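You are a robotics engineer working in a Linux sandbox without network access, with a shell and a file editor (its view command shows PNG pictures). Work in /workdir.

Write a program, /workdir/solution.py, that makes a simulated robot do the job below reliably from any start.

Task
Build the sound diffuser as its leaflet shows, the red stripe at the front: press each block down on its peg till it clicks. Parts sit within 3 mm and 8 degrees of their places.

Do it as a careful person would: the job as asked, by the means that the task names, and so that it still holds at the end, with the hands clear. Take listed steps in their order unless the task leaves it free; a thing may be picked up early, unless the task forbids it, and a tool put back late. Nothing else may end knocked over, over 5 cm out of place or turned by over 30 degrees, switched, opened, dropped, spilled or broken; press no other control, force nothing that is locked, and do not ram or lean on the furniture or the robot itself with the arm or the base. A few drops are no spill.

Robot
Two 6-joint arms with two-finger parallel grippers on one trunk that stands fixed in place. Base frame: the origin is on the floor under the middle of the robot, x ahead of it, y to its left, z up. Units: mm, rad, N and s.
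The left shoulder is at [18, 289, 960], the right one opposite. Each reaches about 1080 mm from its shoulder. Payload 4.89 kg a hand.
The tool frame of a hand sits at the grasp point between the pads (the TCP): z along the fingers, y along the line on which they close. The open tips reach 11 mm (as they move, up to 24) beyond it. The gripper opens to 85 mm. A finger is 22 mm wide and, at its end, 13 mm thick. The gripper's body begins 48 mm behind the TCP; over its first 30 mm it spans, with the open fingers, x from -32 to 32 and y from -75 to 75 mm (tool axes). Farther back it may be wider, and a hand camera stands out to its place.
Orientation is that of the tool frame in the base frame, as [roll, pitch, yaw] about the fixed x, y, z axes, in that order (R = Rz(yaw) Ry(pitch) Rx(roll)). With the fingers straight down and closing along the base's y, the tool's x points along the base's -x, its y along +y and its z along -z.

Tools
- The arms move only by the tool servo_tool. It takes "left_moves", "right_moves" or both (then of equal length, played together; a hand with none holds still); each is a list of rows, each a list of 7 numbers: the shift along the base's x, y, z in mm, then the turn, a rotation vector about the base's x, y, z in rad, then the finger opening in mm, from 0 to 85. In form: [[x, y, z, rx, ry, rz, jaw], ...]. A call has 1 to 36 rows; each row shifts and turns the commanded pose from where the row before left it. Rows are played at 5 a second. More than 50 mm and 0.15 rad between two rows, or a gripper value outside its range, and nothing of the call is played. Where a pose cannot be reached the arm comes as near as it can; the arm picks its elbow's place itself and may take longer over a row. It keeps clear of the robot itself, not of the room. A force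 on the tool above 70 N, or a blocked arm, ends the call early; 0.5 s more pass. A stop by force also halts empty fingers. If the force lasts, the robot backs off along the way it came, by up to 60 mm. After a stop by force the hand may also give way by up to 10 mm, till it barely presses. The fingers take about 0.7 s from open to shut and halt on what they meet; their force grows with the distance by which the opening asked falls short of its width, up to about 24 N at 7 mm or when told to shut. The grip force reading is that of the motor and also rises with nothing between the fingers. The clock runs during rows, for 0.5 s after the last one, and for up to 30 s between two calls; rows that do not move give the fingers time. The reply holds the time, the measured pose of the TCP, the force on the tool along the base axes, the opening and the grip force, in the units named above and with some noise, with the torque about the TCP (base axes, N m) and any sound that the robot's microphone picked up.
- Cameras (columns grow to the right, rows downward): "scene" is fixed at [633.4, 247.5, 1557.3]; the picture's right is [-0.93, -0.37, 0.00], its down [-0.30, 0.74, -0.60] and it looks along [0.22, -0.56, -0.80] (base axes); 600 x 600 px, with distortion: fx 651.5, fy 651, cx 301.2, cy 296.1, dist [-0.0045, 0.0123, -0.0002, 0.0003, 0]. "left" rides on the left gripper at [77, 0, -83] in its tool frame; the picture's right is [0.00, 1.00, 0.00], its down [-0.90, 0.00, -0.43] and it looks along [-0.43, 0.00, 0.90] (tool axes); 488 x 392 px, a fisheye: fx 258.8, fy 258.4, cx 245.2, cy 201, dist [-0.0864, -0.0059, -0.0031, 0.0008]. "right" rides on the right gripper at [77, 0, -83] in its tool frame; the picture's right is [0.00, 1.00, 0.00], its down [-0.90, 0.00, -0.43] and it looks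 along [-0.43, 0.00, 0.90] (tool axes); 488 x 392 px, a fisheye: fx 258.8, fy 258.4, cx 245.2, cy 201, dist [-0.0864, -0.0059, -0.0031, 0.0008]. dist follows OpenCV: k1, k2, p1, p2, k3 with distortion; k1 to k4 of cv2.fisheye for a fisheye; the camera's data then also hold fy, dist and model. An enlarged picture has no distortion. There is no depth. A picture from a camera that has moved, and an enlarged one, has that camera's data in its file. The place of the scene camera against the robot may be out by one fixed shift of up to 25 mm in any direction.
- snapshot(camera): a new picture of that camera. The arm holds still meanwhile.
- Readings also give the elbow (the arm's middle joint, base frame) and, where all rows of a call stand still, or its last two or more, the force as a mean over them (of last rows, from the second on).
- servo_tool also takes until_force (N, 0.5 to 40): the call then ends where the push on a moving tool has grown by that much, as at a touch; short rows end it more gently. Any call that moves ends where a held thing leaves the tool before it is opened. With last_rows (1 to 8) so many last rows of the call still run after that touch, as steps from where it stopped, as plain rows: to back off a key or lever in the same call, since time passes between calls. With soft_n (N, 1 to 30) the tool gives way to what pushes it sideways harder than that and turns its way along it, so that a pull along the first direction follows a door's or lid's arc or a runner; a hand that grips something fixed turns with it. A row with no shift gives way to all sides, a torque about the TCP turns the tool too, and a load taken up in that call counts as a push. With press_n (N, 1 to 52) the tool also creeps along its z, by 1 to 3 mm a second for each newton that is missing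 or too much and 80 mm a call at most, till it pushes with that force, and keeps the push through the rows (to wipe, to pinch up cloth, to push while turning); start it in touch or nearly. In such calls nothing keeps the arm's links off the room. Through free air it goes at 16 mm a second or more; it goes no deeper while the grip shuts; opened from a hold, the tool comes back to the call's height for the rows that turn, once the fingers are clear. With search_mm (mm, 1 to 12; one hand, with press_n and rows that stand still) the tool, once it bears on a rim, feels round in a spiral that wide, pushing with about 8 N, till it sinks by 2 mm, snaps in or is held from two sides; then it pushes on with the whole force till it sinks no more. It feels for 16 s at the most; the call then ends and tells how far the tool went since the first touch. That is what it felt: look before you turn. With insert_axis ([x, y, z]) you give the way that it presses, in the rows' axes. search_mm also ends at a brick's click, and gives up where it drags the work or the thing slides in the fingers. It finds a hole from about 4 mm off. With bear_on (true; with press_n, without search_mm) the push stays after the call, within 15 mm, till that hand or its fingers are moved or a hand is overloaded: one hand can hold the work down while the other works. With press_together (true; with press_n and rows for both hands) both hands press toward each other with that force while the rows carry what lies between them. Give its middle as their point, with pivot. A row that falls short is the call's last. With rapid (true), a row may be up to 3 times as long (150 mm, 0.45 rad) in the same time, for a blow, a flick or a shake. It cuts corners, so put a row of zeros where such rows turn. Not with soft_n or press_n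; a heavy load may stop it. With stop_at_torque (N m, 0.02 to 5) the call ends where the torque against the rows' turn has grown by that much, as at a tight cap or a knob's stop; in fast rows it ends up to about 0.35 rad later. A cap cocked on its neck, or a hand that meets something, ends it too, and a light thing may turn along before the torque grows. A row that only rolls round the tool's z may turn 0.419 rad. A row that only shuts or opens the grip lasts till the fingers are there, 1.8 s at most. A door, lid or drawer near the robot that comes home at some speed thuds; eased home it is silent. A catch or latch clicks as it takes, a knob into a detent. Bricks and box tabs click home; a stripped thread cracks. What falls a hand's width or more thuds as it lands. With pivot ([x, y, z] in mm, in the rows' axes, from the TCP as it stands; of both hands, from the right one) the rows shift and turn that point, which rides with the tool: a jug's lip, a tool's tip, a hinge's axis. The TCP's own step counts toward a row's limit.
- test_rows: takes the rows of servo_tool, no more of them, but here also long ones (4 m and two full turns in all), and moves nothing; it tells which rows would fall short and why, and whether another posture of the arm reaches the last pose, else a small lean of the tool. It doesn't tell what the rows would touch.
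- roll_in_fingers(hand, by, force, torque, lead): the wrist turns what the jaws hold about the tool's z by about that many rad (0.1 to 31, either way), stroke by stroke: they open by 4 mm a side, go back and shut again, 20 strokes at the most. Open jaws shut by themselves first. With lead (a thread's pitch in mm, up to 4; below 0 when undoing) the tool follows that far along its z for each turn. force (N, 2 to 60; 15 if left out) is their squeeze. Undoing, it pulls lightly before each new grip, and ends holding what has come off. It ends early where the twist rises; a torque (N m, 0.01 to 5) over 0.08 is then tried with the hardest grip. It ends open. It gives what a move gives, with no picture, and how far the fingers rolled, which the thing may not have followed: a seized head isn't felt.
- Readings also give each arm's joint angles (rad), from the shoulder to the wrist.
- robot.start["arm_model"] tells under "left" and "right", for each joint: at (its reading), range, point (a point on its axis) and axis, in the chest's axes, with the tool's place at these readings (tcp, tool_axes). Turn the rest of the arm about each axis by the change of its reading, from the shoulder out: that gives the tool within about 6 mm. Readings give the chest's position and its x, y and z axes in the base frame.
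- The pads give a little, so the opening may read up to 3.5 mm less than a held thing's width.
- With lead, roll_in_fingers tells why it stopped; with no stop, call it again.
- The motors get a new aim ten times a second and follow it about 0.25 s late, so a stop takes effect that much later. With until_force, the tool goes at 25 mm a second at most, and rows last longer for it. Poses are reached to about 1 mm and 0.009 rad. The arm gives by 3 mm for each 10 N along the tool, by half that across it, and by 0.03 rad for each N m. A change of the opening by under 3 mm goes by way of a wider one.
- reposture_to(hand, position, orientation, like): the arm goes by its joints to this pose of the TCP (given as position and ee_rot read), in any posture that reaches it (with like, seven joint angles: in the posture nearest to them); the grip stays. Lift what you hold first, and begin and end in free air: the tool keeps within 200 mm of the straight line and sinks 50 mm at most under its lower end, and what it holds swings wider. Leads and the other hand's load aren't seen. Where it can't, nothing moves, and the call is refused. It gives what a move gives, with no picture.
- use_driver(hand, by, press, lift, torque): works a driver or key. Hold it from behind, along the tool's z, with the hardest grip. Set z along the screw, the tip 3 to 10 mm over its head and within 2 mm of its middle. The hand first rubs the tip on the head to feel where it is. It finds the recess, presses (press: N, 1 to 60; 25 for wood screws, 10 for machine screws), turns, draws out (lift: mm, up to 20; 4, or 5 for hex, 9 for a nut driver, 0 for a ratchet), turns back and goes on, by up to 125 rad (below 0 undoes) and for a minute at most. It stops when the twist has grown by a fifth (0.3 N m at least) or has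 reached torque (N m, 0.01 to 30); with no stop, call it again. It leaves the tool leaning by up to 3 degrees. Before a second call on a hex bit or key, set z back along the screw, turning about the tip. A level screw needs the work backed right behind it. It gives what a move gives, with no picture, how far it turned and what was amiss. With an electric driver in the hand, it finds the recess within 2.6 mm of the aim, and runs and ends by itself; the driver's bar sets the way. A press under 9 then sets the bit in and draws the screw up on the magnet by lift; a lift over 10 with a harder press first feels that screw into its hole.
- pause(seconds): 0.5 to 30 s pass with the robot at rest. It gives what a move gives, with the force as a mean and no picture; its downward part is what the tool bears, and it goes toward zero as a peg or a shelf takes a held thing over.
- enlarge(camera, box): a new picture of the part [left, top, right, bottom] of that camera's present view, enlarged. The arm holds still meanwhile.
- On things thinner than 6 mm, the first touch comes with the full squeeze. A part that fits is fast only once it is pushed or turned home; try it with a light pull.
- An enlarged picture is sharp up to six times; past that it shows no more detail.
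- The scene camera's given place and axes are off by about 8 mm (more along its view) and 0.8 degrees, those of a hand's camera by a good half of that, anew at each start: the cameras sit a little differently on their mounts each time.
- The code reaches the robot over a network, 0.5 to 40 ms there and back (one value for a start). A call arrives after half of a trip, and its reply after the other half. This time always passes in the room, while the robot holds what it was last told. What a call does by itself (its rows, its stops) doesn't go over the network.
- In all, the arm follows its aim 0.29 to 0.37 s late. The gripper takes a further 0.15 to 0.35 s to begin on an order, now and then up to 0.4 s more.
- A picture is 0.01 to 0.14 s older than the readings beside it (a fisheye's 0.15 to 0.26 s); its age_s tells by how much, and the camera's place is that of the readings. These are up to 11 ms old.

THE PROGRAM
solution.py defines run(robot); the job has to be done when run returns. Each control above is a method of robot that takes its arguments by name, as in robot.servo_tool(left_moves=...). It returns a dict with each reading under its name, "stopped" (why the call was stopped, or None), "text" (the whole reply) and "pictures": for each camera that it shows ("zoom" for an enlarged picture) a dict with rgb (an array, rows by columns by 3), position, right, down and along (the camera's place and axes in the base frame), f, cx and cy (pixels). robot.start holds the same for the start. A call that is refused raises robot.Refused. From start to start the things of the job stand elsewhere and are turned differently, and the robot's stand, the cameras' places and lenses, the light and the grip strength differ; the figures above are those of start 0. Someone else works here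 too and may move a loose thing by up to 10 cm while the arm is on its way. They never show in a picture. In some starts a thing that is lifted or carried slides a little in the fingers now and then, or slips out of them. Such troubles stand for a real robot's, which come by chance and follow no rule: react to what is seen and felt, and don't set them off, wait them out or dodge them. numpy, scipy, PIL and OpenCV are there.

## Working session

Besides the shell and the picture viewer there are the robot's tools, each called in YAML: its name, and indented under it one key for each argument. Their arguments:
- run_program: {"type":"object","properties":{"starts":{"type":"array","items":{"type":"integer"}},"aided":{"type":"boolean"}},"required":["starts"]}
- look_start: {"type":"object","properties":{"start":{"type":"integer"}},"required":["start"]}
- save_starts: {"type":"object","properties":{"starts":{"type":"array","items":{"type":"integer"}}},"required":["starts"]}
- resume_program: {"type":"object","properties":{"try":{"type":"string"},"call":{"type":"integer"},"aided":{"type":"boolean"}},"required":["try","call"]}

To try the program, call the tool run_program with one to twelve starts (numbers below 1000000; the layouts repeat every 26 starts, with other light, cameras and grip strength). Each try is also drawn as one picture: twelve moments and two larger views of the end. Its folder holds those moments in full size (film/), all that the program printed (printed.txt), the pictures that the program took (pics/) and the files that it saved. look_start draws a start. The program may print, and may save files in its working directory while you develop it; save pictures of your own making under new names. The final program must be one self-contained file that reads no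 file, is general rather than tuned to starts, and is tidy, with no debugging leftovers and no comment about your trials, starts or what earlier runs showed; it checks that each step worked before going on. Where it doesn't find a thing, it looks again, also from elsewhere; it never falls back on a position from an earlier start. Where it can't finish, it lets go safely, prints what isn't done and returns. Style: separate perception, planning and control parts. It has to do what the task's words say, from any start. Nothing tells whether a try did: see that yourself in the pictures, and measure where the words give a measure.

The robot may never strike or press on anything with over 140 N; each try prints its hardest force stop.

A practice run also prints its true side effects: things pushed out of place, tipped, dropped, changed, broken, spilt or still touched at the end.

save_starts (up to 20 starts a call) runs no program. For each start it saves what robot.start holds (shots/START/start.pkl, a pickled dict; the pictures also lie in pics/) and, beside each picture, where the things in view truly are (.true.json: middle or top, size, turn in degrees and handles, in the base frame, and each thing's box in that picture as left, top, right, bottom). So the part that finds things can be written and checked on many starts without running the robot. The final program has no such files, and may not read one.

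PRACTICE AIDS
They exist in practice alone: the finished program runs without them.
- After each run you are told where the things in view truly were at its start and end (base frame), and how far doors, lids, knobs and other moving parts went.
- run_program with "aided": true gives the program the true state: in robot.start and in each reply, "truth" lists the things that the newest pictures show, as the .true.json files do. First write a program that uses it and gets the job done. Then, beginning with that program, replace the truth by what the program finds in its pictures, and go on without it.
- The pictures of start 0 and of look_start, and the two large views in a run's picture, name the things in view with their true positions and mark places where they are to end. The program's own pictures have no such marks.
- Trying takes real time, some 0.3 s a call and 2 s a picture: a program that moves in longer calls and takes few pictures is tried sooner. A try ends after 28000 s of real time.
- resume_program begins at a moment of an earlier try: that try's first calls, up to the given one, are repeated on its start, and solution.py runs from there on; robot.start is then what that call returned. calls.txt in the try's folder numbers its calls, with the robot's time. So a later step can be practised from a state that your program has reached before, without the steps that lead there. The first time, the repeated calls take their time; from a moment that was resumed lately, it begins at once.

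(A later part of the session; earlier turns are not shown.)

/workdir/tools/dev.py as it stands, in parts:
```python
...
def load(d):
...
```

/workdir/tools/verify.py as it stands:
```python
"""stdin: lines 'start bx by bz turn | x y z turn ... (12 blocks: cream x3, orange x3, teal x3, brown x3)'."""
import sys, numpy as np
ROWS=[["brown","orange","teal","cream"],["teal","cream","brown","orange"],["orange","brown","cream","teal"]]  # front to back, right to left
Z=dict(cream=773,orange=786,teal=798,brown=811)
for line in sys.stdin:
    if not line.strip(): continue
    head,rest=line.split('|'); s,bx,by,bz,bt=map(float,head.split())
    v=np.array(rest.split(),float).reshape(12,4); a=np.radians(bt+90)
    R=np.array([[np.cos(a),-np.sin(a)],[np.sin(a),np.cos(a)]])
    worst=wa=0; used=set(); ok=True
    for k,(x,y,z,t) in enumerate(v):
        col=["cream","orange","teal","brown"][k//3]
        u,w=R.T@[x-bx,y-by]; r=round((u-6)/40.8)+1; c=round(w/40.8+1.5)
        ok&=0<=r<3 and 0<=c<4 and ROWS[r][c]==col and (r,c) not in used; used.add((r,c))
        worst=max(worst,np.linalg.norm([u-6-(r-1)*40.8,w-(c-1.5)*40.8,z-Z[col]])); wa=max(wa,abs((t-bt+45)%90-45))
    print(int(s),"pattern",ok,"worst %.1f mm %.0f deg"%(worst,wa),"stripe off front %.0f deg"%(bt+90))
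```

View /workdir/runs/033_start1035/film.png

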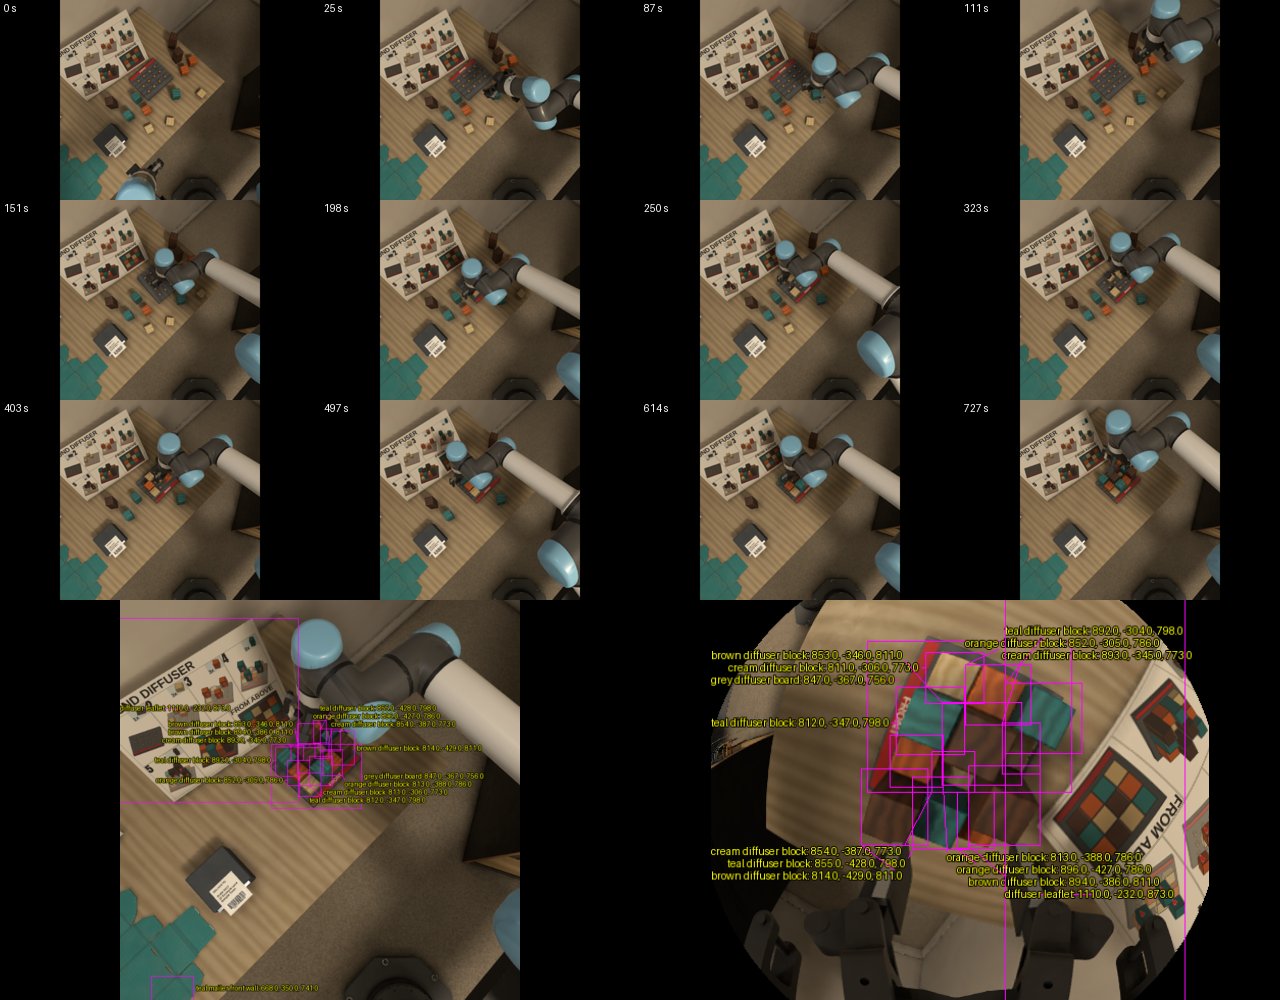

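run_program:
  starts: [1036,1037,1038,1039,1041,1043,1044,1045,1046,1047,1048,1049]

```text
start 1036: the program ran to its end; ended at 719 s after 374 calls; force stops 0; side effects: none; picture: runs/034_start1036/film.png
truly, at the start (base frame, mm): grey diffuser board middle [740.0, -197.0, 756.0], turned -7.0 degrees; cream diffuser block middle [668.0, -56.0, 755.0], turned -63.0 degrees; cream diffuser block middle [638.0, -438.0, 755.0], turned -109.0 degrees; cream diffuser block middle [649.0, 47.0, 755.0], turned -66.0 degrees; orange diffuser block middle [664.0, -368.0, 767.0], turned 168.0 degrees; orange diffuser block middle [757.0, -51.0, 767.0], turned -101.0 degrees; orange diffuser block middle [840.0, -432.0, 767.0], turned -92.0 degrees; teal diffuser block middle [766.0, 53.0, 780.0], turned -64.0 degrees; teal diffuser block middle [771.0, -336.0, 780.0], turned -85.0 degrees; teal diffuser block middle [841.0, -14.0, 780.0], turned -112.0 degrees; brown diffuser block middle [905.0, -450.0, 792.0], turned -83.0 degrees; brown diffuser block middle [862.0, 70.0, 792.0], turned -125.0 degrees; brown diffuser block middle [868.0, -364.0, 792.0], turned -69.0 degrees; address label middle [742.0, 175.0, 815.0], turned -90.0 degrees; label feeder middle [786.0, 175.0, 777.0], turned -90.0 degrees
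truly, at the end (base frame, mm): grey diffuser board middle [739.0, -209.0, 756.0], turned -89.0 degrees; cream diffuser block middle [745.0, -229.0, 773.0], turned -89.0 degrees; cream diffuser block middle [703.0, -148.0, 773.0], turned -180.0 degrees; cream diffuser block middle [785.0, -188.0, 773.0], turned -89.0 degrees; orange diffuser block middle [786.0, -269.0, 786.0], turned -179.0 degrees; orange diffuser block middle [704.0, -230.0, 786.0], turned -89.0 degrees; orange diffuser block middle [744.0, -148.0, 786.0], turned -89.0 degrees; teal diffuser block middle [785.0, -147.0, 798.0], turned -89.0 degrees; teal diffuser block middle [745.0, -270.0, 798.0], turned -89.0 degrees; teal diffuser block middle [704.0, -189.0, 798.0], turned -90.0 degrees; brown diffuser block middle [786.0, -229.0, 811.0], turned -89.0 degrees; brown diffuser block middle [744.0, -188.0, 811.0], turned -179.0 degrees; brown diffuser block middle [705.0, -270.0, 811.0], turned -89.0 degrees; diffuser leaflet middle [1049.0, -173.0, 873.0], turned -79.0 degrees; teal mailer right front ear middle [669.0, 391.0, 741.0], turned to -0.0 degrees (shut 90.0, open 0.0); address label middle [742.0, 175.0, 815.0], turned -90.0 degrees
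truly, parts that move: teal mailer right front ear turns from 90 (shut) to 0 (open) degrees: -0 at the start, -0 to -0 on the way, -0 at the end; teal mailer front wall turns from 90 (shut) to 0 (open) degrees: 0 at the start, 0 to 0 on the way, 0 at the end; teal mailer right inner wall turns from 90 (shut) to 0 (open) degrees: 0 at the start, 0 to 0 on the way, 0 at the end
Done: all blocks sit on their pegs as the leaflet shows, with the red stripe at the front.

start 1037: the program ran to its end; ended at 567 s after 323 calls; force stops 0; side effects: none; picture: runs/034_start1037/film.png
truly, at the start (base frame, mm): grey diffuser board middle [839.0, -226.0, 756.0], turned 173.0 degrees; cream diffuser block middle [626.0, -177.0, 755.0], turned -89.0 degrees; cream diffuser block middle [682.0, -494.0, 755.0], turned 116.0 degrees; cream diffuser block middle [781.0, 14.0, 755.0], turned -82.0 degrees; orange diffuser block middle [726.0, -371.0, 767.0], turned 128.0 degrees; orange diffuser block middle [773.0, -53.0, 767.0], turned -78.0 degrees; orange diffuser block middle [784.0, -469.0, 767.0], turned -65.0 degrees; teal diffuser block middle [879.0, -5.0, 780.0], turned -87.0 degrees; teal diffuser block middle [685.0, -293.0, 780.0], turned -100.0 degrees; teal diffuser block middle [854.0, -71.0, 780.0], turned -94.0 degrees; brown diffuser block middle [879.0, -484.0, 792.0], turned -67.0 degrees; brown diffuser block middle [967.0, -61.0, 792.0], turned -59.0 degrees; brown diffuser block middle [942.0, -406.0, 792.0], turned -108.0 degrees; address label middle [742.0, 125.0, 815.0], turned -90.0 degrees; label feeder middle [786.0, 125.0, 777.0], turned -90.0 degrees; teal mailer right inner wall middle [753.0, 261.0, 741.0], turned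 to 0.0 degrees (shut 90.0, open 0.0)
truly, at the end (base frame, mm): grey diffuser board middle [835.0, -229.0, 756.0], turned -91.0 degrees; cream diffuser block middle [841.0, -249.0, 773.0], turned -91.0 degrees; cream diffuser block middle [882.0, -209.0, 773.0], turned 179.0 degrees; cream diffuser block middle [801.0, -167.0, 773.0], turned 179.0 degrees; orange diffuser block middle [881.0, -290.0, 786.0], turned 180.0 degrees; orange diffuser block middle [800.0, -249.0, 786.0], turned -91.0 degrees; orange diffuser block middle [842.0, -167.0, 786.0], turned -91.0 degrees; teal diffuser block middle [801.0, -208.0, 798.0], turned -1.0 degrees; teal diffuser block middle [840.0, -290.0, 798.0], turned -91.0 degrees; teal diffuser block middle [883.0, -168.0, 798.0], turned 179.0 degrees; brown diffuser block middle [882.0, -250.0, 811.0], turned -91.0 degrees; brown diffuser block middle [841.0, -208.0, 811.0], turned -91.0 degrees; brown diffuser block middle [800.0, -289.0, 811.0], turned -91.0 degrees; diffuser leaflet middle [1137.0, -125.0, 873.0], turned -88.0 degrees; address label middle [742.0, 125.0, 815.0], turned -90.0 degrees; label feeder middle [786.0, 125.0, 777.0], turned -90.0 degrees
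truly, parts that move: teal mailer right inner wall turns from 90 (shut) to 0 (open) degrees: 0 at the start, 0 to 0 on the way, 0 at the end; teal mailer front wall turns from 90 (shut) to 0 (open) degrees: 0 at the start, 0 to 0 on the way, 0 at the end; teal mailer right front ear turns from 90 (shut) to 0 (open) degrees: -0 at the start, -0 to -0 on the way, -0 at the end; teal mailer left front ear turns from 90 (shut) to 0 (open) degrees: -0 at the start, -0 to -0 on the way, -0 at the end
Done: all blocks sit on their pegs as the leaflet shows, with the red stripe at the front.

start 1038: the program ran to its end; ended at 738 s after 392 calls; force stops 0; side effects: none; picture: runs/034_start1038/film.png
truly, at the start (base frame, mm): grey diffuser board middle [931.0, -257.0, 756.0], turned 101.0 degrees; cream diffuser block middle [702.0, -129.0, 755.0], turned -121.0 degrees; cream diffuser block middle [685.0, -486.0, 755.0], turned -72.0 degrees; cream diffuser block middle [777.0, -94.0, 755.0], turned -113.0 degrees; orange diffuser block middle [735.0, -394.0, 767.0], turned -71.0 degrees; orange diffuser block middle [775.0, -215.0, 767.0], turned -6.0 degrees; orange diffuser block middle [837.0, -482.0, 767.0], turned -170.0 degrees; teal diffuser block middle [911.0, 3.0, 780.0], turned -61.0 degrees; teal diffuser block middle [742.0, -322.0, 780.0], turned -20.0 degrees; teal diffuser block middle [816.0, -22.0, 780.0], turned -76.0 degrees; brown diffuser block middle [908.0, -493.0, 792.0], turned -105.0 degrees; brown diffuser block middle [1013.0, -52.0, 792.0], turned -68.0 degrees; brown diffuser block middle [899.0, -427.0, 792.0], turned -102.0 degrees; address label middle [792.0, 125.0, 815.0], turned -90.0 degrees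; label feeder middle [836.0, 125.0, 777.0], turned -90.0 degrees; teal mailer right inner wall middle [803.0, 261.0, 741.0], turned to 0.0 degrees (shut 90.0, open 0.0)
truly, at the end (base frame, mm): grey diffuser board middle [954.0, -222.0, 756.0], turned -91.0 degrees; cream diffuser block middle [921.0, -160.0, 773.0], turned -91.0 degrees; cream diffuser block middle [1002.0, -203.0, 773.0], turned -91.0 degrees; cream diffuser block middle [960.0, -242.0, 773.0], turned 179.0 degrees; orange diffuser block middle [962.0, -161.0, 786.0], turned -91.0 degrees; orange diffuser block middle [919.0, -241.0, 786.0], turned -1.0 degrees; orange diffuser block middle [1000.0, -284.0, 786.0], turned 179.0 degrees; teal diffuser block middle [920.0, -201.0, 798.0], turned -1.0 degrees; teal diffuser block middle [1003.0, -162.0, 798.0], turned -2.0 degrees; teal diffuser block middle [959.0, -283.0, 798.0], turned -91.0 degrees; brown diffuser block middle [961.0, -202.0, 811.0], turned -92.0 degrees; brown diffuser block middle [1001.0, -243.0, 811.0], turned -91.0 degrees; brown diffuser block middle [918.0, -282.0, 811.0], turned 178.0 degrees; diffuser leaflet middle [1184.0, -246.0, 873.0], turned -97.0 degrees; address label middle [792.0, 125.0, 815.0], turned -90.0 degrees; label feeder middle [836.0, 125.0, 777.0], turned -90.0 degrees
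truly, parts that move: teal mailer right inner wall turns from 90 (shut) to 0 (open) degrees: 0 at the start, 0 to 0 on the way, 0 at the end; teal mailer front wall turns from 90 (shut) to 0 (open) degrees: 0 at the start, 0 to 0 on the way, 0 at the end; teal mailer right front ear turns from 90 (shut) to 0 (open) degrees: -0 at the start, -0 to -0 on the way, -0 at the end
Looking again: the hand met something on its way down.
Looking again: a block slipped out of the fingers.
Done: all blocks sit on their pegs as the leaflet shows, with the red stripe at the front.

start 1039: the program ran to its end; ended at 777 s after 435 calls; force stops 0; side effects: none; picture: runs/034_start1039/film.png
truly, at the start (base frame, mm): grey diffuser board middle [762.0, -318.0, 756.0], turned 177.0 degrees; cream diffuser block middle [677.0, -140.0, 755.0], turned -85.0 degrees; cream diffuser block middle [663.0, -454.0, 755.0], turned -90.0 degrees; cream diffuser block middle [720.0, -71.0, 755.0], turned -92.0 degrees; orange diffuser block middle [732.0, -448.0, 767.0], turned -109.0 degrees; orange diffuser block middle [763.0, -170.0, 767.0], turned -120.0 degrees; orange diffuser block middle [775.0, -533.0, 767.0], turned 40.0 degrees; teal diffuser block middle [913.0, -74.0, 780.0], turned -97.0 degrees; teal diffuser block middle [845.0, -495.0, 780.0], turned -106.0 degrees; teal diffuser block middle [925.0, -250.0, 780.0], turned -72.0 degrees; brown diffuser block middle [938.0, -515.0, 792.0], turned -79.0 degrees; brown diffuser block middle [846.0, -32.0, 792.0], turned -80.0 degrees; brown diffuser block middle [960.0, -371.0, 792.0], turned -61.0 degrees; address label middle [742.0, 75.0, 815.0], turned -90.0 degrees; label feeder middle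 [786.0, 75.0, 777.0], turned -90.0 degrees; teal mailer right inner wall middle [753.0, 211.0, 741.0], turned to 0.0 degrees (shut 90.0, open 0.0)
truly, at the end (base frame, mm): grey diffuser board middle [763.0, -327.0, 756.0], turned -91.0 degrees; cream diffuser block middle [810.0, -308.0, 773.0], turned -91.0 degrees; cream diffuser block middle [768.0, -348.0, 773.0], turned -91.0 degrees; cream diffuser block middle [729.0, -266.0, 773.0], turned 179.0 degrees; orange diffuser block middle [770.0, -266.0, 786.0], turned -91.0 degrees; orange diffuser block middle [728.0, -347.0, 786.0], turned -91.0 degrees; orange diffuser block middle [808.0, -389.0, 786.0], turned -1.0 degrees; teal diffuser block middle [728.0, -306.0, 798.0], turned 89.0 degrees; teal diffuser block middle [811.0, -267.0, 798.0], turned -91.0 degrees; teal diffuser block middle [768.0, -389.0, 798.0], turned -91.0 degrees; brown diffuser block middle [809.0, -349.0, 811.0], turned -91.0 degrees; brown diffuser block middle [727.0, -388.0, 811.0], turned -91.0 degrees; brown diffuser block middle [769.0, -307.0, 811.0], turned -91.0 degrees; diffuser leaflet middle [1126.0, -299.0, 873.0], turned -90.0 degrees; teal mailer front wall middle [668.0, 400.0, 741.0], turned to 0.0 degrees (shut 90.0, open 0.0); teal mailer right front ear middle [669.0, 291.0, 741.0], turned to -0.0 degrees (shut 90.0, open 0.0)
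truly, parts that move: teal mailer right inner wall turns from 90 (shut) to 0 (open) degrees: 0 at the start, 0 to 0 on the way, 0 at the end; teal mailer front wall turns from 90 (shut) to 0 (open) degrees: 0 at the start, 0 to 0 on the way, 0 at the end; teal mailer right front ear turns from 90 (shut) to 0 (open) degrees: -0 at the start, -0 to -0 on the way, -0 at the end; teal mailer left front ear turns from 90 (shut) to 0 (open) degrees: -0 at the start, -0 to -0 on the way, -0 at the end
Looking again: a block slipped out of the fingers.
Looking again: a block slipped out of the fingers.
Looking again: a block slipped out of the fingers.
Done: all blocks sit on their pegs as the leaflet shows, with the red stripe at the front.

start 1041: the program ran to its end; ended at 600 s after 338 calls; force stops 0; side effects: none; picture: runs/034_start1041/film.png
truly, at the start (base frame, mm): grey diffuser board middle [776.0, -243.0, 756.0], turned -92.0 degrees; cream diffuser block middle [657.0, -94.0, 755.0], turned -100.0 degrees; cream diffuser block middle [713.0, -489.0, 755.0], turned -93.0 degrees; cream diffuser block middle [699.0, -26.0, 755.0], turned -85.0 degrees; orange diffuser block middle [671.0, -384.0, 767.0], turned -79.0 degrees; orange diffuser block middle [781.0, -103.0, 767.0], turned -84.0 degrees; orange diffuser block middle [863.0, -457.0, 767.0], turned -95.0 degrees; teal diffuser block middle [783.0, -2.0, 780.0], turned -113.0 degrees; teal diffuser block middle [764.0, -408.0, 780.0], turned 108.0 degrees; teal diffuser block middle [929.0, -130.0, 780.0], turned -7.0 degrees; brown diffuser block middle [974.0, -384.0, 792.0], turned -56.0 degrees; brown diffuser block middle [853.0, -29.0, 792.0], turned -139.0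 degrees; brown diffuser block middle [855.0, -395.0, 792.0], turned -110.0 degrees; address label middle [742.0, 125.0, 815.0], turned -90.0 degrees; label feeder middle [786.0, 125.0, 777.0], turned -90.0 degrees; teal mailer right inner wall middle [753.0, 261.0, 741.0], turned to 0.0 degrees (shut 90.0, open 0.0)
truly, at the end (base frame, mm): grey diffuser board middle [775.0, -245.0, 756.0], turned -92.0 degrees; cream diffuser block middle [781.0, -266.0, 773.0], turned -92.0 degrees; cream diffuser block middle [742.0, -183.0, 773.0], turned -92.0 degrees; cream diffuser block middle [823.0, -226.0, 773.0], turned -91.0 degrees; orange diffuser block middle [783.0, -184.0, 786.0], turned -92.0 degrees; orange diffuser block middle [740.0, -265.0, 786.0], turned 178.0 degrees; orange diffuser block middle [820.0, -308.0, 786.0], turned 88.0 degrees; teal diffuser block middle [741.0, -224.0, 798.0], turned -2.0 degrees; teal diffuser block middle [779.0, -307.0, 798.0], turned 88.0 degrees; teal diffuser block middle [824.0, -186.0, 798.0], turned -2.0 degrees; brown diffuser block middle [782.0, -225.0, 811.0], turned -92.0 degrees; brown diffuser block middle [821.0, -267.0, 811.0], turned 178.0 degrees; brown diffuser block middle [738.0, -305.0, 811.0], turned -92.0 degrees; diffuser leaflet middle [1132.0, -147.0, 873.0], turned -90.0 degrees; address label middle [742.0, 125.0, 815.0], turned -90.0 degrees; teal mailer front wall middle [668.0, 450.0, 741.0], turned to 0.0 degrees (shut 90.0, open 0.0)
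truly, parts that move: teal mailer right inner wall turns from 90 (shut) to 0 (open) degrees: 0 at the start, 0 to 0 on the way, 0 at the end; teal mailer front wall turns from 90 (shut) to 0 (open) degrees: 0 at the start, 0 to 0 on the way, 0 at the end; teal mailer right front ear turns from 90 (shut) to 0 (open) degrees: -0 at the start, -0 to -0 on the way, -0 at the end; teal mailer left front ear turns from 90 (shut) to 0 (open) degrees: -0 at the start, -0 to -0 on the way, -0 at the end
Looking again: the fingers did not close on what they were to grip.
Done: all blocks sit on their pegs as the leaflet shows, with the red stripe at the front.

start 1043: the program ran to its end; ended at 592 s after 335 calls; force stops 0; side effects: none; picture: runs/034_start1043/film.png
truly, at the start (base frame, mm): grey diffuser board middle [780.0, -311.0, 756.0], turned -177.0 degrees; cream diffuser block middle [782.0, -138.0, 755.0], turned -66.0 degrees; cream diffuser block middle [631.0, -488.0, 755.0], turned -107.0 degrees; cream diffuser block middle [670.0, -119.0, 755.0], turned 75.0 degrees; orange diffuser block middle [726.0, -453.0, 767.0], turned -118.0 degrees; orange diffuser block middle [865.0, -111.0, 767.0], turned -79.0 degrees; orange diffuser block middle [796.0, -550.0, 767.0], turned -54.0 degrees; teal diffuser block middle [777.0, -48.0, 780.0], turned -87.0 degrees; teal diffuser block middle [821.0, -462.0, 780.0], turned -110.0 degrees; teal diffuser block middle [881.0, -188.0, 780.0], turned -90.0 degrees; brown diffuser block middle [899.0, -541.0, 792.0], turned 75.0 degrees; brown diffuser block middle [870.0, -29.0, 792.0], turned -129.0 degrees; brown diffuser block middle [899.0, -470.0, 792.0], turned -91.0 degrees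; address label middle [742.0, 75.0, 815.0], turned -90.0 degrees; label feeder middle [786.0, 75.0, 777.0], turned -90.0 degrees; teal mailer right inner wall middle [753.0, 211.0, 741.0], turned to 0.0 degrees (shut 90.0, open 0.0)
truly, at the end (base frame, mm): grey diffuser board middle [773.0, -301.0, 756.0], turned -91.0 degrees; cream diffuser block middle [738.0, -240.0, 773.0], turned 0.0 degrees; cream diffuser block middle [778.0, -322.0, 773.0], turned -90.0 degrees; cream diffuser block middle [820.0, -281.0, 773.0], turned 89.0 degrees; orange diffuser block middle [738.0, -321.0, 786.0], turned -91.0 degrees; orange diffuser block middle [819.0, -363.0, 786.0], turned 179.0 degrees; orange diffuser block middle [779.0, -240.0, 786.0], turned -1.0 degrees; teal diffuser block middle [738.0, -280.0, 798.0], turned 0.0 degrees; teal diffuser block middle [778.0, -362.0, 798.0], turned -90.0 degrees; teal diffuser block middle [820.0, -240.0, 798.0], turned -91.0 degrees; brown diffuser block middle [819.0, -322.0, 811.0], turned 89.0 degrees; brown diffuser block middle [737.0, -362.0, 811.0], turned 180.0 degrees; brown diffuser block middle [779.0, -281.0, 811.0], turned 0.0 degrees; diffuser leaflet middle [1053.0, -206.0, 873.0], turned -90.0 degrees; teal mailer front wall middle [668.0, 400.0, 741.0], turned to 0.0 degrees (shut 90.0, open 0.0); address label middle [742.0, 75.0, 815.0], turned -90.0 degrees
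truly, parts that move: teal mailer right inner wall turns from 90 (shut) to 0 (open) degrees: 0 at the start, 0 to 0 on the way, 0 at the end; teal mailer front wall turns from 90 (shut) to 0 (open) degrees: 0 at the start, 0 to 0 on the way, 0 at the end; teal mailer left front ear turns from 90 (shut) to 0 (open) degrees: -0 at the start, -0 to -0 on the way, -0 at the end; teal mailer right front ear turns from 90 (shut) to 0 (open) degrees: -0 at the start, -0 to -0 on the way, -0 at the end
Done: all blocks sit on their pegs as the leaflet shows, with the red stripe at the front.

start 1044: the program ran to its end; ended at 605 s after 324 calls; force stops 0; side effects: none; picture: runs/034_start1044/film.png
truly, at the start (base frame, mm): grey diffuser board middle [968.0, -262.0, 756.0], turned -87.0 degrees; cream diffuser block middle [714.0, -100.0, 755.0], turned 38.0 degrees; cream diffuser block middle [799.0, -462.0, 755.0], turned -102.0 degrees; cream diffuser block middle [713.0, 12.0, 755.0], turned -93.0 degrees; orange diffuser block middle [733.0, -389.0, 767.0], turned -58.0 degrees; orange diffuser block middle [831.0, -137.0, 767.0], turned -86.0 degrees; orange diffuser block middle [883.0, -472.0, 767.0], turned 7.0 degrees; teal diffuser block middle [822.0, -26.0, 780.0], turned -108.0 degrees; teal diffuser block middle [750.0, -318.0, 780.0], turned -105.0 degrees; teal diffuser block middle [818.0, -203.0, 780.0], turned -54.0 degrees; brown diffuser block middle [825.0, -342.0, 792.0], turned -48.0 degrees; brown diffuser block middle [1011.0, -87.0, 792.0], turned -75.0 degrees; brown diffuser block middle [947.0, -435.0, 792.0], turned -89.0 degrees; address label middle [792.0, 125.0, 815.0], turned -90.0 degrees; label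 feeder middle [836.0, 125.0, 777.0], turned -90.0 degrees; teal mailer right inner wall middle [803.0, 261.0, 741.0], turned to 0.0 degrees (shut 90.0, open 0.0)
truly, at the end (base frame, mm): grey diffuser board middle [969.0, -262.0, 756.0], turned -88.0 degrees; cream diffuser block middle [931.0, -202.0, 773.0], turned 2.0 degrees; cream diffuser block middle [975.0, -282.0, 773.0], turned -88.0 degrees; cream diffuser block middle [1014.0, -240.0, 773.0], turned -87.0 degrees; orange diffuser block middle [1018.0, -321.0, 786.0], turned -88.0 degrees; orange diffuser block middle [935.0, -284.0, 786.0], turned -178.0 degrees; orange diffuser block middle [972.0, -200.0, 786.0], turned 3.0 degrees; teal diffuser block middle [933.0, -243.0, 798.0], turned -88.0 degrees; teal diffuser block middle [1013.0, -199.0, 798.0], turned -87.0 degrees; teal diffuser block middle [977.0, -323.0, 798.0], turned -88.0 degrees; brown diffuser block middle [974.0, -241.0, 811.0], turned 2.0 degrees; brown diffuser block middle [1016.0, -280.0, 811.0], turned -88.0 degrees; brown diffuser block middle [936.0, -324.0, 811.0], turned -88.0 degrees; diffuser leaflet middle [1187.0, -296.0, 873.0], turned -92.0 degrees; teal mailer front wall middle [718.0, 450.0, 741.0], turned to 0.0 degrees (shut 90.0, open 0.0); teal mailer right front ear middle [719.0, 341.0, 741.0], turned to -0.0 degrees (shut 90.0, open 0.0)
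truly, parts that move: teal mailer right inner wall turns from 90 (shut) to 0 (open) degrees: 0 at the start, 0 to 0 on the way, 0 at the end; teal mailer front wall turns from 90 (shut) to 0 (open) degrees: 0 at the start, 0 to 0 on the way, 0 at the end; teal mailer right front ear turns from 90 (shut) to 0 (open) degrees: -0 at the start, -0 to -0 on the way, -0 at the end
Done: all blocks sit on their pegs as the leaflet shows, with the red stripe at the front.

start 1045: the program ran to its end; ended at 760 s after 386 calls; force stops 0; side effects: none; picture: runs/034_start1045/film.png
truly, at the start (base frame, mm): grey diffuser board middle [949.0, -262.0, 756.0], turned 94.0 degrees; cream diffuser block middle [720.0, -160.0, 755.0], turned -78.0 degrees; cream diffuser block middle [738.0, -470.0, 755.0], turned -117.0 degrees; cream diffuser block middle [748.0, -82.0, 755.0], turned -68.0 degrees; orange diffuser block middle [719.0, -343.0, 767.0], turned -102.0 degrees; orange diffuser block middle [840.0, -93.0, 767.0], turned -42.0 degrees; orange diffuser block middle [924.0, -483.0, 767.0], turned -71.0 degrees; teal diffuser block middle [812.0, -5.0, 780.0], turned -80.0 degrees; teal diffuser block middle [808.0, -364.0, 780.0], turned -96.0 degrees; teal diffuser block middle [789.0, -227.0, 780.0], turned -98.0 degrees; brown diffuser block middle [1002.0, -484.0, 792.0], turned -68.0 degrees; brown diffuser block middle [905.0, -3.0, 792.0], turned -117.0 degrees; brown diffuser block middle [929.0, -411.0, 792.0], turned -112.0 degrees; address label middle [792.0, 125.0, 815.0], turned -90.0 degrees; label feeder middle [836.0, 125.0, 777.0], turned -90.0 degrees
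truly, at the end (base frame, mm): grey diffuser board middle [953.0, -249.0, 756.0], turned -92.0 degrees; cream diffuser block middle [920.0, -186.0, 773.0], turned -91.0 degrees; cream diffuser block middle [1000.0, -229.0, 773.0], turned -91.0 degrees; cream diffuser block middle [958.0, -269.0, 773.0], turned -92.0 degrees; orange diffuser block middle [960.0, -188.0, 786.0], turned -92.0 degrees; orange diffuser block middle [917.0, -268.0, 786.0], turned -91.0 degrees; orange diffuser block middle [998.0, -311.0, 786.0], turned -92.0 degrees; teal diffuser block middle [1001.0, -189.0, 798.0], turned -92.0 degrees; teal diffuser block middle [957.0, -310.0, 798.0], turned -92.0 degrees; teal diffuser block middle [919.0, -227.0, 798.0], turned -2.0 degrees; brown diffuser block middle [999.0, -270.0, 811.0], turned -92.0 degrees; brown diffuser block middle [959.0, -228.0, 811.0], turned 178.0 degrees; brown diffuser block middle [916.0, -309.0, 811.0], turned -91.0 degrees; diffuser leaflet middle [1198.0, -186.0, 873.0], turned -96.0 degrees; address label middle [792.0, 125.0, 815.0], turned -90.0 degrees; label feeder middle [836.0, 125.0, 777.0], turned -90.0 degrees
truly, parts that move: teal mailer front wall turns from 90 (shut) to 0 (open) degrees: 0 at the start, 0 to 0 on the way, 0 at the end; teal mailer right front ear turns from 90 (shut) to 0 (open) degrees: -0 at the start, -0 to -0 on the way, -0 at the end; teal mailer right inner wall turns from 90 (shut) to 0 (open) degrees: 0 at the start, 0 to 0 on the way, 0 at the end
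Looking again: a block slipped out of the fingers.
Done: all blocks sit on their pegs as the leaflet shows, with the red stripe at the front.

start 1046: the program ran to its end; ended at 663 s after 361 calls; force stops 0; side effects: none; picture: runs/034_start1046/film.png
truly, at the start (base frame, mm): grey diffuser board middle [807.0, -312.0, 756.0], turned 173.0 degrees; cream diffuser block middle [692.0, -177.0, 755.0], turned -98.0 degrees; cream diffuser block middle [769.0, -533.0, 755.0], turned 108.0 degrees; cream diffuser block middle [691.0, -83.0, 755.0], turned -98.0 degrees; orange diffuser block middle [740.0, -467.0, 767.0], turned -99.0 degrees; orange diffuser block middle [956.0, -256.0, 767.0], turned -90.0 degrees; orange diffuser block middle [889.0, -552.0, 767.0], turned -89.0 degrees; teal diffuser block middle [849.0, -76.0, 780.0], turned -55.0 degrees; teal diffuser block middle [833.0, -456.0, 780.0], turned -83.0 degrees; teal diffuser block middle [925.0, -138.0, 780.0], turned 71.0 degrees; brown diffuser block middle [964.0, -534.0, 792.0], turned -94.0 degrees; brown diffuser block middle [941.0, -30.0, 792.0], turned -120.0 degrees; brown diffuser block middle [924.0, -460.0, 792.0], turned -72.0 degrees; address label middle [792.0, 75.0, 815.0], turned -90.0 degrees; label feeder middle [836.0, 75.0, 777.0], turned -90.0 degrees; teal mailer right inner wall middle [803.0, 211.0, 741.0], turned to 0.0 degrees (shut 90.0, open 0.0)
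truly, at the end (base frame, mm): grey diffuser board middle [810.0, -304.0, 756.0], turned -92.0 degrees; cream diffuser block middle [857.0, -285.0, 773.0], turned -91.0 degrees; cream diffuser block middle [777.0, -242.0, 773.0], turned 179.0 degrees; cream diffuser block middle [815.0, -325.0, 773.0], turned -92.0 degrees; orange diffuser block middle [855.0, -367.0, 786.0], turned -92.0 degrees; orange diffuser block middle [774.0, -324.0, 786.0], turned -92.0 degrees; orange diffuser block middle [817.0, -243.0, 786.0], turned -91.0 degrees; teal diffuser block middle [858.0, -244.0, 798.0], turned -92.0 degrees; teal diffuser block middle [814.0, -366.0, 798.0], turned -92.0 degrees; teal diffuser block middle [775.0, -283.0, 798.0], turned 178.0 degrees; brown diffuser block middle [816.0, -284.0, 811.0], turned -92.0 degrees; brown diffuser block middle [773.0, -364.0, 811.0], turned 178.0 degrees; brown diffuser block middle [856.0, -326.0, 811.0], turned -92.0 degrees; diffuser leaflet middle [1167.0, -313.0, 873.0], turned -105.0 degrees; address label middle [792.0, 75.0, 815.0], turned -90.0 degrees; label feeder middle [836.0, 75.0, 777.0], turned -90.0 degrees
truly, parts that move: teal mailer right inner wall turns from 90 (shut) to 0 (open) degrees: 0 at the start, 0 to 0 on the way, 0 at the end; teal mailer front wall turns from 90 (shut) to 0 (open) degrees: 0 at the start, 0 to 0 on the way, 0 at the end
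Looking again: a block slipped out of the fingers.
Done: all blocks sit on their pegs as the leaflet shows, with the red stripe at the front.

start 1047: the program ran to its end; ended at 658 s after 355 calls; force stops 0; side effects: none; picture: runs/034_start1047/film.png
truly, at the start (base frame, mm): grey diffuser board middle [946.0, -318.0, 756.0], turned 176.0 degrees; cream diffuser block middle [728.0, -246.0, 755.0], turned -67.0 degrees; cream diffuser block middle [729.0, -505.0, 755.0], turned -95.0 degrees; cream diffuser block middle [698.0, -142.0, 755.0], turned -124.0 degrees; orange diffuser block middle [784.0, -410.0, 767.0], turned -113.0 degrees; orange diffuser block middle [806.0, -162.0, 767.0], turned -96.0 degrees; orange diffuser block middle [810.0, -523.0, 767.0], turned 136.0 degrees; teal diffuser block middle [839.0, -80.0, 780.0], turned -87.0 degrees; teal diffuser block middle [708.0, -341.0, 780.0], turned -117.0 degrees; teal diffuser block middle [929.0, -185.0, 780.0], turned -118.0 degrees; brown diffuser block middle [1003.0, -520.0, 792.0], turned -113.0 degrees; brown diffuser block middle [929.0, -41.0, 792.0], turned -114.0 degrees; brown diffuser block middle [910.0, -477.0, 792.0], turned -174.0 degrees; address label middle [792.0, 75.0, 815.0], turned -90.0 degrees; label feeder middle [836.0, 75.0, 777.0], turned -90.0 degrees; foil bag middle [186.0, -739.0, 753.0], turned -153.0 degrees
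truly, at the end (base frame, mm): grey diffuser board middle [937.0, -317.0, 756.0], turned -90.0 degrees; cream diffuser block middle [902.0, -256.0, 773.0], turned -90.0 degrees; cream diffuser block middle [984.0, -297.0, 773.0], turned -90.0 degrees; cream diffuser block middle [942.0, -338.0, 773.0], turned 179.0 degrees; orange diffuser block middle [902.0, -337.0, 786.0], turned -90.0 degrees; orange diffuser block middle [943.0, -256.0, 786.0], turned 180.0 degrees; orange diffuser block middle [983.0, -379.0, 786.0], turned 180.0 degrees; teal diffuser block middle [902.0, -296.0, 798.0], turned 180.0 degrees; teal diffuser block middle [984.0, -256.0, 798.0], turned -90.0 degrees; teal diffuser block middle [942.0, -378.0, 798.0], turned -90.0 degrees; brown diffuser block middle [943.0, -297.0, 811.0], turned -90.0 degrees; brown diffuser block middle [983.0, -338.0, 811.0], turned -91.0 degrees; brown diffuser block middle [901.0, -378.0, 811.0], turned 180.0 degrees; diffuser leaflet middle [1187.0, -345.0, 873.0], turned -82.0 degrees; teal mailer front wall middle [718.0, 400.0, 741.0], turned to 0.0 degrees (shut 90.0, open 0.0)
truly, parts that move: teal mailer front wall turns from 90 (shut) to 0 (open) degrees: 0 at the start, 0 to 0 on the way, 0 at the end; teal mailer right inner wall turns from 90 (shut) to 0 (open) degrees: 0 at the start, 0 to 0 on the way, 0 at the end
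Done: all blocks sit on their pegs as the leaflet shows, with the red stripe at the front.

start 1048: the program ran to its end; ended at 696 s after 374 calls; force stops 0; side effects: none; picture: runs/034_start1048/film.png
truly, at the start (base frame, mm): grey diffuser board middle [781.0, -305.0, 756.0], turned 175.0 degrees; cream diffuser block middle [698.0, -156.0, 755.0], turned -111.0 degrees; cream diffuser block middle [720.0, -488.0, 755.0], turned -92.0 degrees; cream diffuser block middle [687.0, -52.0, 755.0], turned -110.0 degrees; orange diffuser block middle [661.0, -445.0, 767.0], turned -95.0 degrees; orange diffuser block middle [774.0, -170.0, 767.0], turned -67.0 degrees; orange diffuser block middle [775.0, -547.0, 767.0], turned -85.0 degrees; teal diffuser block middle [762.0, -58.0, 780.0], turned -102.0 degrees; teal diffuser block middle [789.0, -457.0, 780.0], turned 169.0 degrees; teal diffuser block middle [891.0, -163.0, 780.0], turned 168.0 degrees; brown diffuser block middle [919.0, -510.0, 792.0], turned -77.0 degrees; brown diffuser block middle [873.0, -83.0, 792.0], turned -77.0 degrees; brown diffuser block middle [870.0, -446.0, 792.0], turned -8.0 degrees; address label middle [742.0, 75.0, 815.0], turned -90.0 degrees; label feeder middle [786.0, 75.0, 777.0], turned -90.0 degrees; teal mailer right inner wall middle [753.0, 211.0, 741.0], turned to 0.0 degrees (shut 90.0, open 0.0)
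truly, at the end (base frame, mm): grey diffuser board middle [781.0, -295.0, 756.0], turned -90.0 degrees; cream diffuser block middle [787.0, -316.0, 773.0], turned 180.0 degrees; cream diffuser block middle [828.0, -275.0, 773.0], turned -90.0 degrees; cream diffuser block middle [747.0, -234.0, 773.0], turned -90.0 degrees; orange diffuser block middle [746.0, -316.0, 786.0], turned -90.0 degrees; orange diffuser block middle [828.0, -357.0, 786.0], turned -91.0 degrees; orange diffuser block middle [787.0, -234.0, 786.0], turned -90.0 degrees; teal diffuser block middle [746.0, -275.0, 798.0], turned -1.0 degrees; teal diffuser block middle [828.0, -235.0, 798.0], turned -180.0 degrees; teal diffuser block middle [787.0, -357.0, 798.0], turned 90.0 degrees; brown diffuser block middle [828.0, -316.0, 811.0], turned -90.0 degrees; brown diffuser block middle [746.0, -357.0, 811.0], turned -91.0 degrees; brown diffuser block middle [787.0, -275.0, 811.0], turned 0.0 degrees; diffuser leaflet middle [1108.0, -179.0, 873.0], turned -107.0 degrees; teal mailer front wall middle [668.0, 400.0, 741.0], turned to 0.0 degrees (shut 90.0, open 0.0); address label middle [742.0, 75.0, 815.0], turned -90.0 degrees
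truly, parts that move: teal mailer right inner wall turns from 90 (shut) to 0 (open) degrees: 0 at the start, 0 to 0 on the way, 0 at the end; teal mailer front wall turns from 90 (shut) to 0 (open) degrees: 0 at the start, 0 to 0 on the way, 0 at the end; teal mailer left front ear turns from 90 (shut) to 0 (open) degrees: -0 at the start, -0 to -0 on the way, -0 at the end; teal mailer right front ear turns from 90 (shut) to 0 (open) degrees: -0 at the start, -0 to -0 on the way, -0 at the end
Done: all blocks sit on their pegs as the leaflet shows, with the red stripe at the front.

start 1049: the program ran to its end; ended at 593 s after 334 calls; force stops 0; side effects: none; picture: runs/034_start1049/film.png
truly, at the start (base frame, mm): grey diffuser board middle [745.0, -246.0, 756.0], turned -10.0 degrees; cream diffuser block middle [671.0, -80.0, 755.0], turned -80.0 degrees; cream diffuser block middle [634.0, -478.0, 755.0], turned -96.0 degrees; cream diffuser block middle [693.0, -11.0, 755.0], turned -91.0 degrees; orange diffuser block middle [669.0, -411.0, 767.0], turned -92.0 degrees; orange diffuser block middle [766.0, -76.0, 767.0], turned -98.0 degrees; orange diffuser block middle [786.0, -467.0, 767.0], turned -98.0 degrees; teal diffuser block middle [768.0, 3.0, 780.0], turned -126.0 degrees; teal diffuser block middle [848.0, -400.0, 780.0], turned -97.0 degrees; teal diffuser block middle [867.0, -91.0, 780.0], turned -101.0 degrees; brown diffuser block middle [974.0, -389.0, 792.0], turned -111.0 degrees; brown diffuser block middle [891.0, -11.0, 792.0], turned -19.0 degrees; brown diffuser block middle [848.0, -470.0, 792.0], turned -79.0 degrees; address label middle [742.0, 125.0, 815.0], turned -90.0 degrees; label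 feeder middle [786.0, 125.0, 777.0], turned -90.0 degrees; teal mailer right inner wall middle [753.0, 261.0, 741.0], turned to 0.0 degrees (shut 90.0, open 0.0)
truly, at the end (base frame, mm): grey diffuser board middle [742.0, -248.0, 756.0], turned -88.0 degrees; cream diffuser block middle [748.0, -268.0, 773.0], turned -178.0 degrees; cream diffuser block middle [788.0, -226.0, 773.0], turned 2.0 degrees; cream diffuser block middle [705.0, -188.0, 773.0], turned -88.0 degrees; orange diffuser block middle [708.0, -270.0, 786.0], turned -88.0 degrees; orange diffuser block middle [790.0, -308.0, 786.0], turned -178.0 degrees; orange diffuser block middle [746.0, -187.0, 786.0], turned -88.0 degrees; teal diffuser block middle [706.0, -229.0, 798.0], turned -88.0 degrees; teal diffuser block middle [786.0, -185.0, 798.0], turned 2.0 degrees; teal diffuser block middle [750.0, -309.0, 798.0], turned -178.0 degrees; brown diffuser block middle [747.0, -228.0, 811.0], turned -88.0 degrees; brown diffuser block middle [709.0, -310.0, 811.0], turned 2.0 degrees; brown diffuser block middle [789.0, -267.0, 811.0], turned -88.0 degrees; diffuser leaflet middle [1109.0, -124.0, 873.0], turned -95.0 degrees; address label middle [742.0, 125.0, 815.0], turned -90.0 degrees; teal mailer front wall middle [668.0, 450.0, 741.0], turned to 0.0 degrees (shut 90.0, open 0.0)
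truly, parts that move: teal mailer right inner wall turns from 90 (shut) to 0 (open) degrees: 0 at the start, 0 to 0 on the way, 0 at the end; teal mailer front wall turns from 90 (shut) to 0 (open) degrees: 0 at the start, 0 to 0 on the way, 0 at the end; teal mailer right front ear turns from 90 (shut) to 0 (open) degrees: -0 at the start, -0 to -0 on the way, -0 at the end; teal mailer left front ear turns from 90 (shut) to 0 (open) degrees: -0 at the start, -0 to -0 on the way, -0 at the end
Done: all blocks sit on their pegs as the leaflet shows, with the red stripe at the front.
```

```bash
cd /workdir && ls runs/033_start1030 && ls runs/033_start1030/pics | head -30 && head -60 runs/033_start1030/calls.txt | cut -c1-170
```

```text
calls.txt
film
film.png
pics
printed.txt
solution.py
000_left.json
000_left.png
000_right.json
000_right.png
000_scene.json
000_scene.png
004_right.json
004_right.png
006_right.json
006_right.png
008_right.json
008_right.png
011_right.json
011_right.png
013_right.json
013_right.png
016_right.json
016_right.png
019_zoom.json
019_zoom.png
021_zoom.json
021_zoom.png
024_zoom.json
024_zoom.png
026_zoom.json
026_zoom.png
029_right.json
029_right.png
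030_right.json
030_right.png
1 2.3 s servo_tool
2 5.0 s servo_tool
3 5.0 s snapshot
4 7.4 s servo_tool
5 7.4 s snapshot
6 9.8 s servo_tool
7 9.8 s snapshot
8 11.8 s servo_tool
9 11.8 s snapshot
10 14.3 s servo_tool
11 14.4 s snapshot
12 16.9 s servo_tool
13 17.0 s snapshot
14 24.7 s servo_tool
15 24.7 s enlarge
16 28.1 s servo_tool
17 28.1 s enlarge
18 31.3 s servo_tool
19 31.3 s enlarge
20 34.4 s servo_tool
21 34.5 s enlarge
22 54.4 s servo_tool
23 54.4 s snapshot
24 54.6 s snapshot
25 56.0 s servo_tool
26 61.3 s servo_tool
27 62.6 s servo_tool
28 63.8 s servo_tool
29 66.4 s servo_tool
30 68.5 s servo_tool
31 70.2 s servo_tool
32 71.6 s servo_tool
33 72.7 s servo_tool
34 72.7 s snapshot
35 83.8 s servo_tool
36 83.9 s snapshot
37 85.4 s servo_tool
38 90.9 s servo_tool
39 92.1 s servo_tool
40 93.4 s servo_tool
41 95.3 s servo_tool
42 95.3 s enlarge
43 99.1 s servo_tool
44 99.2 s enlarge
45 99.5 s snapshot
46 101.5 s servo_tool
47 101.5 s enlarge
48 101.8 s snapshot
49 103.3 s servo_tool
50 104.6 s servo_tool
51 105.9 s servo_tool
52 107.2 s servo_tool
53 110.3 s servo_tool
54 112.9 s servo_tool
55 113.8 s servo_tool
56 115.3 s servo_tool
57 116.8 s servo_tool
58 117.9 s servo_tool
59 125.7 s servo_tool
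60 125.8 s snapshot
```

```bash
cd /workdir && python3 tools/verify.py <<'EOF'
1036 739 -209 756 -89|745 -229 773 -89 703 -148 773 -180 785 -188 773 -89 786 -269 786 -179 704 -230 786 -89 744 -148 786 -89 785 -147 798 -89 745 -270 798 -89 704 -189 798 -90 786 -229 811 -89 744 -188 811 -179 705 -270 811 -89
1037 835 -229 756 -91|841 -249 773 -91 882 -209 773 179 801 -167 773 179 881 -290 786 180 800 -249 786 -91 842 -167 786 -91 801 -208 798 -1 840 -290 798 -91 883 -168 798 179 882 -250 811 -91 841 -208 811 -91 800 -289 811 -91
1038 954 -222 756 -91|921 -160 773 -91 1002 -203 773 -91 960 -242 773 179 962 -161 786 -91 919 -241 786 -1 1000 -284 786 179 920 -201 798 -1 1003 -162 798 -2 959 -283 798 -91 961 -202 811 -92 1001 -243 811 -91 918 -282 811 178
1039 763 -327 756 -91|810 -308 773 -91 768 -348 773 -91 729 -266 773 179 770 -266 786 -91 728 -347 786 -91 808 -389 786 -1 728 -306 798 89 811 -267 798 -91 768 -389 798 -91 809 -349 811 -91 727 -388 811 -91 769 -307 811 -91
1041 775 -245 756 -92|781 -266 773 -92 742 -183 773 -92 823 -226 773 -91 783 -184 786 -92 740 -265 786 178 820 -308 786 88 741 -224 798 -2 779 -307 798 88 824 -186 798 -2 782 -225 811 -92 821 -267 811 178 738 -305 811 -92
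1043 773 -301 756 -91|738 -240 773 0 778 -322 773 -90 820 -281 773 89 738 -321 786 -91 819 -363 786 179 779 -240 786 -1 738 -280 798 0 778 -362 798 -90 820 -240 798 -91 819 -322 811 89 737 -362 811 180 779 -281 811 0
1044 969 -262 756 -88|931 -202 773 2 975 -282 773 -88 1014 -240 773 -87 1018 -321 786 -88 935 -284 786 -178 972 -200 786 3 933 -243 798 -88 1013 -199 798 -87 977 -323 798 -88 974 -241 811 2 1016 -280 811 -88 936 -324 811 -88
1045 953 -249 756 -92|920 -186 773 -91 1000 -229 773 -91 958 -269 773 -92 960 -188 786 -92 917 -268 786 -91 998 -311 786 -92 1001 -189 798 -92 957 -310 798 -92 919 -227 798 -2 999 -270 811 -92 959 -228 811 178 916 -309 811 -91
1046 810 -304 756 -92|857 -285 773 -91 777 -242 773 179 815 -325 773 -92 855 -367 786 -92 774 -324 786 -92 817 -243 786 -91 858 -244 798 -92 814 -366 798 -92 775 -283 798 178 816 -284 811 -92 773 -364 811 178 856 -326 811 -92
1047 937 -317 756 -90|902 -256 773 -90 984 -297 773 -90 942 -338 773 179 902 -337 786 -90 943 -256 786 180 983 -379 786 180 902 -296 798 180 984 -256 798 -90 942 -378 798 -90 943 -297 811 -90 983 -338 811 -91 901 -378 811 180
1048 781 -295 756 -90|787 -316 773 180 828 -275 773 -90 747 -234 773 -90 746 -316 786 -90 828 -357 786 -91 787 -234 786 -90 746 -275 798 -1 828 -235 798 -180 787 -357 798 90 828 -316 811 -90 746 -357 811 -91 787 -275 811 0
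1049 742 -248 756 -88|748 -268 773 -178 788 -226 773 2 705 -188 773 -88 708 -270 786 -88 790 -308 786 -178 746 -187 786 -88 706 -229 798 -88 786 -185 798 2 750 -309 798 -178 747 -228 811 -88 709 -310 811 2 789 -267 811 -88
EOF
md5sum solution.py runs/034_start1049/solution.py runs/033_start1024/solution.py runs/032_start1014/solution.py
for d in runs/032_* runs/033_* runs/034_*; do n=$(grep -c -v '^Done' $d/printed.txt); [ $n -gt 0 ] && echo "$d: $(grep -v '^Done' $d/printed.txt | sort | uniq -c | tr -s ' ' | tr '\n' ';')"; done
python3 - <<'EOF'
# list picture sequences in the tries with a missed grip / touch, to find the moment of the re-survey
import json,glob,os
for d in ["033_start1030","033_start1032","033_start1035","034_start1041","034_start1038"]:
    fs=sorted(glob.glob(f"runs/{d}/pics/*_right.json")+glob.glob(f"runs/{d}/pics/*_zoom.json"))
    hi=[os.path.basename(f)[:3] for f in fs if 'right' in f and abs(json.load(open(f))["position"][2]-1084)<6]
    print(d,hi)
EOF
```

```text
1036 pattern True worst 1.1 mm 1 deg stripe off front 1 deg
1037 pattern True worst 1.0 mm 1 deg stripe off front -1 deg
1038 pattern True worst 1.2 mm 1 deg stripe off front -1 deg
1039 pattern True worst 0.9 mm 0 deg stripe off front -1 deg
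1041 pattern True worst 1.0 mm 1 deg stripe off front -2 deg
1043 pattern True worst 1.5 mm 1 deg stripe off front -1 deg
1044 pattern True worst 1.1 mm 1 deg stripe off front 2 deg
1045 pattern True worst 1.3 mm 1 deg stripe off front -2 deg
1046 pattern True worst 1.1 mm 1 deg stripe off front -2 deg
1047 pattern True worst 1.2 mm 1 deg stripe off front 0 deg
1048 pattern True worst 1.2 mm 1 deg stripe off front 0 deg
1049 pattern True worst 1.0 mm 0 deg stripe off front 2 deg
a656b117b9a40a430d996c99d3a18ae7  solution.py
a656b117b9a40a430d996c99d3a18ae7  runs/034_start1049/solution.py
a656b117b9a40a430d996c99d3a18ae7  runs/033_start1024/solution.py
a656b117b9a40a430d996c99d3a18ae7  runs/032_start1014/solution.py
runs/032_start1014:  1 Looking again: a block does not sit in the fingers as it should.; 1 Looking again: a block slipped out of the fingers.; 2 Looking again: something is in the way of setting a block down.; 2 Setting it down by feel: a block does not sit in the fingers as it should.;
runs/033_start1025:  3 Looking again: a block slipped out of the fingers.;
runs/033_start1030:  1 Looking again: the fingers did not close on what they were to grip.;
runs/033_start1032:  2 Looking again: a block slipped out of the fingers.; 1 Looking again: the fingers did not close on what they were to grip.;
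runs/033_start1035:  1 Looking again: the fingers did not close on what they were to grip.;
runs/034_start1038:  1 Looking again: a block slipped out of the fingers.; 1 Looking again: the hand met something on its way down.;
runs/034_start1039:  3 Looking again: a block slipped out of the fingers.;
runs/034_start1041:  1 Looking again: the fingers did not close on what they were to grip.;
runs/034_start1045:  1 Looking again: a block slipped out of the fingers.;
runs/034_start1046:  1 Looking again: a block slipped out of the fingers.;
033_start1030 ['000', '004', '006', '008', '088', '091', '093']
033_start1032 ['003', '006', '008', '121', '123', '126', '227', '229', '231', '262', '264', '266', '310', '313', '315']
033_start1035 ['004', '006', '008', '057', '059', '061', '149', '152', '154']
034_start1041 ['004', '006', '008', '129', '131', '133']
034_start1038 ['003', '006', '008', '038', '040', '042', '229', '231', '233']
```

```bash
cd /workdir && python3 - <<'EOF'
import glob,os
from PIL import Image, ImageDraw
cases=[("033_start1030",88),("033_start1032",121),("033_start1035",57),("033_start1035",149),("034_start1041",129),("034_start1038",38)]
W,H=366,294
out=Image.new("RGB",(W*5,H*len(cases)))
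for r,(d,n) in enumerate(cases):
    fs=sorted(glob.glob(f"runs/{d}/pics/*_right.png"))
    num=[int(os.path.basename(f)[:3]) for f in fs]
    i=num.index(n)
    first=[k for k,v in enumerate(num) if v>0][:3]
    for c,k in enumerate([first[0],first[1],i-1,i,i+1]):
        im=Image.open(fs[k]).convert("RGB").resize((W,H))
        ImageDraw.Draw(im).text((4,4),f"{d[-4:]} #{num[k]}",fill=(255,255,0))
        out.paste(im,(c*W,r*H))
out.save("exp/missed_grips.png")
EOF
```

```text
(no output)
```

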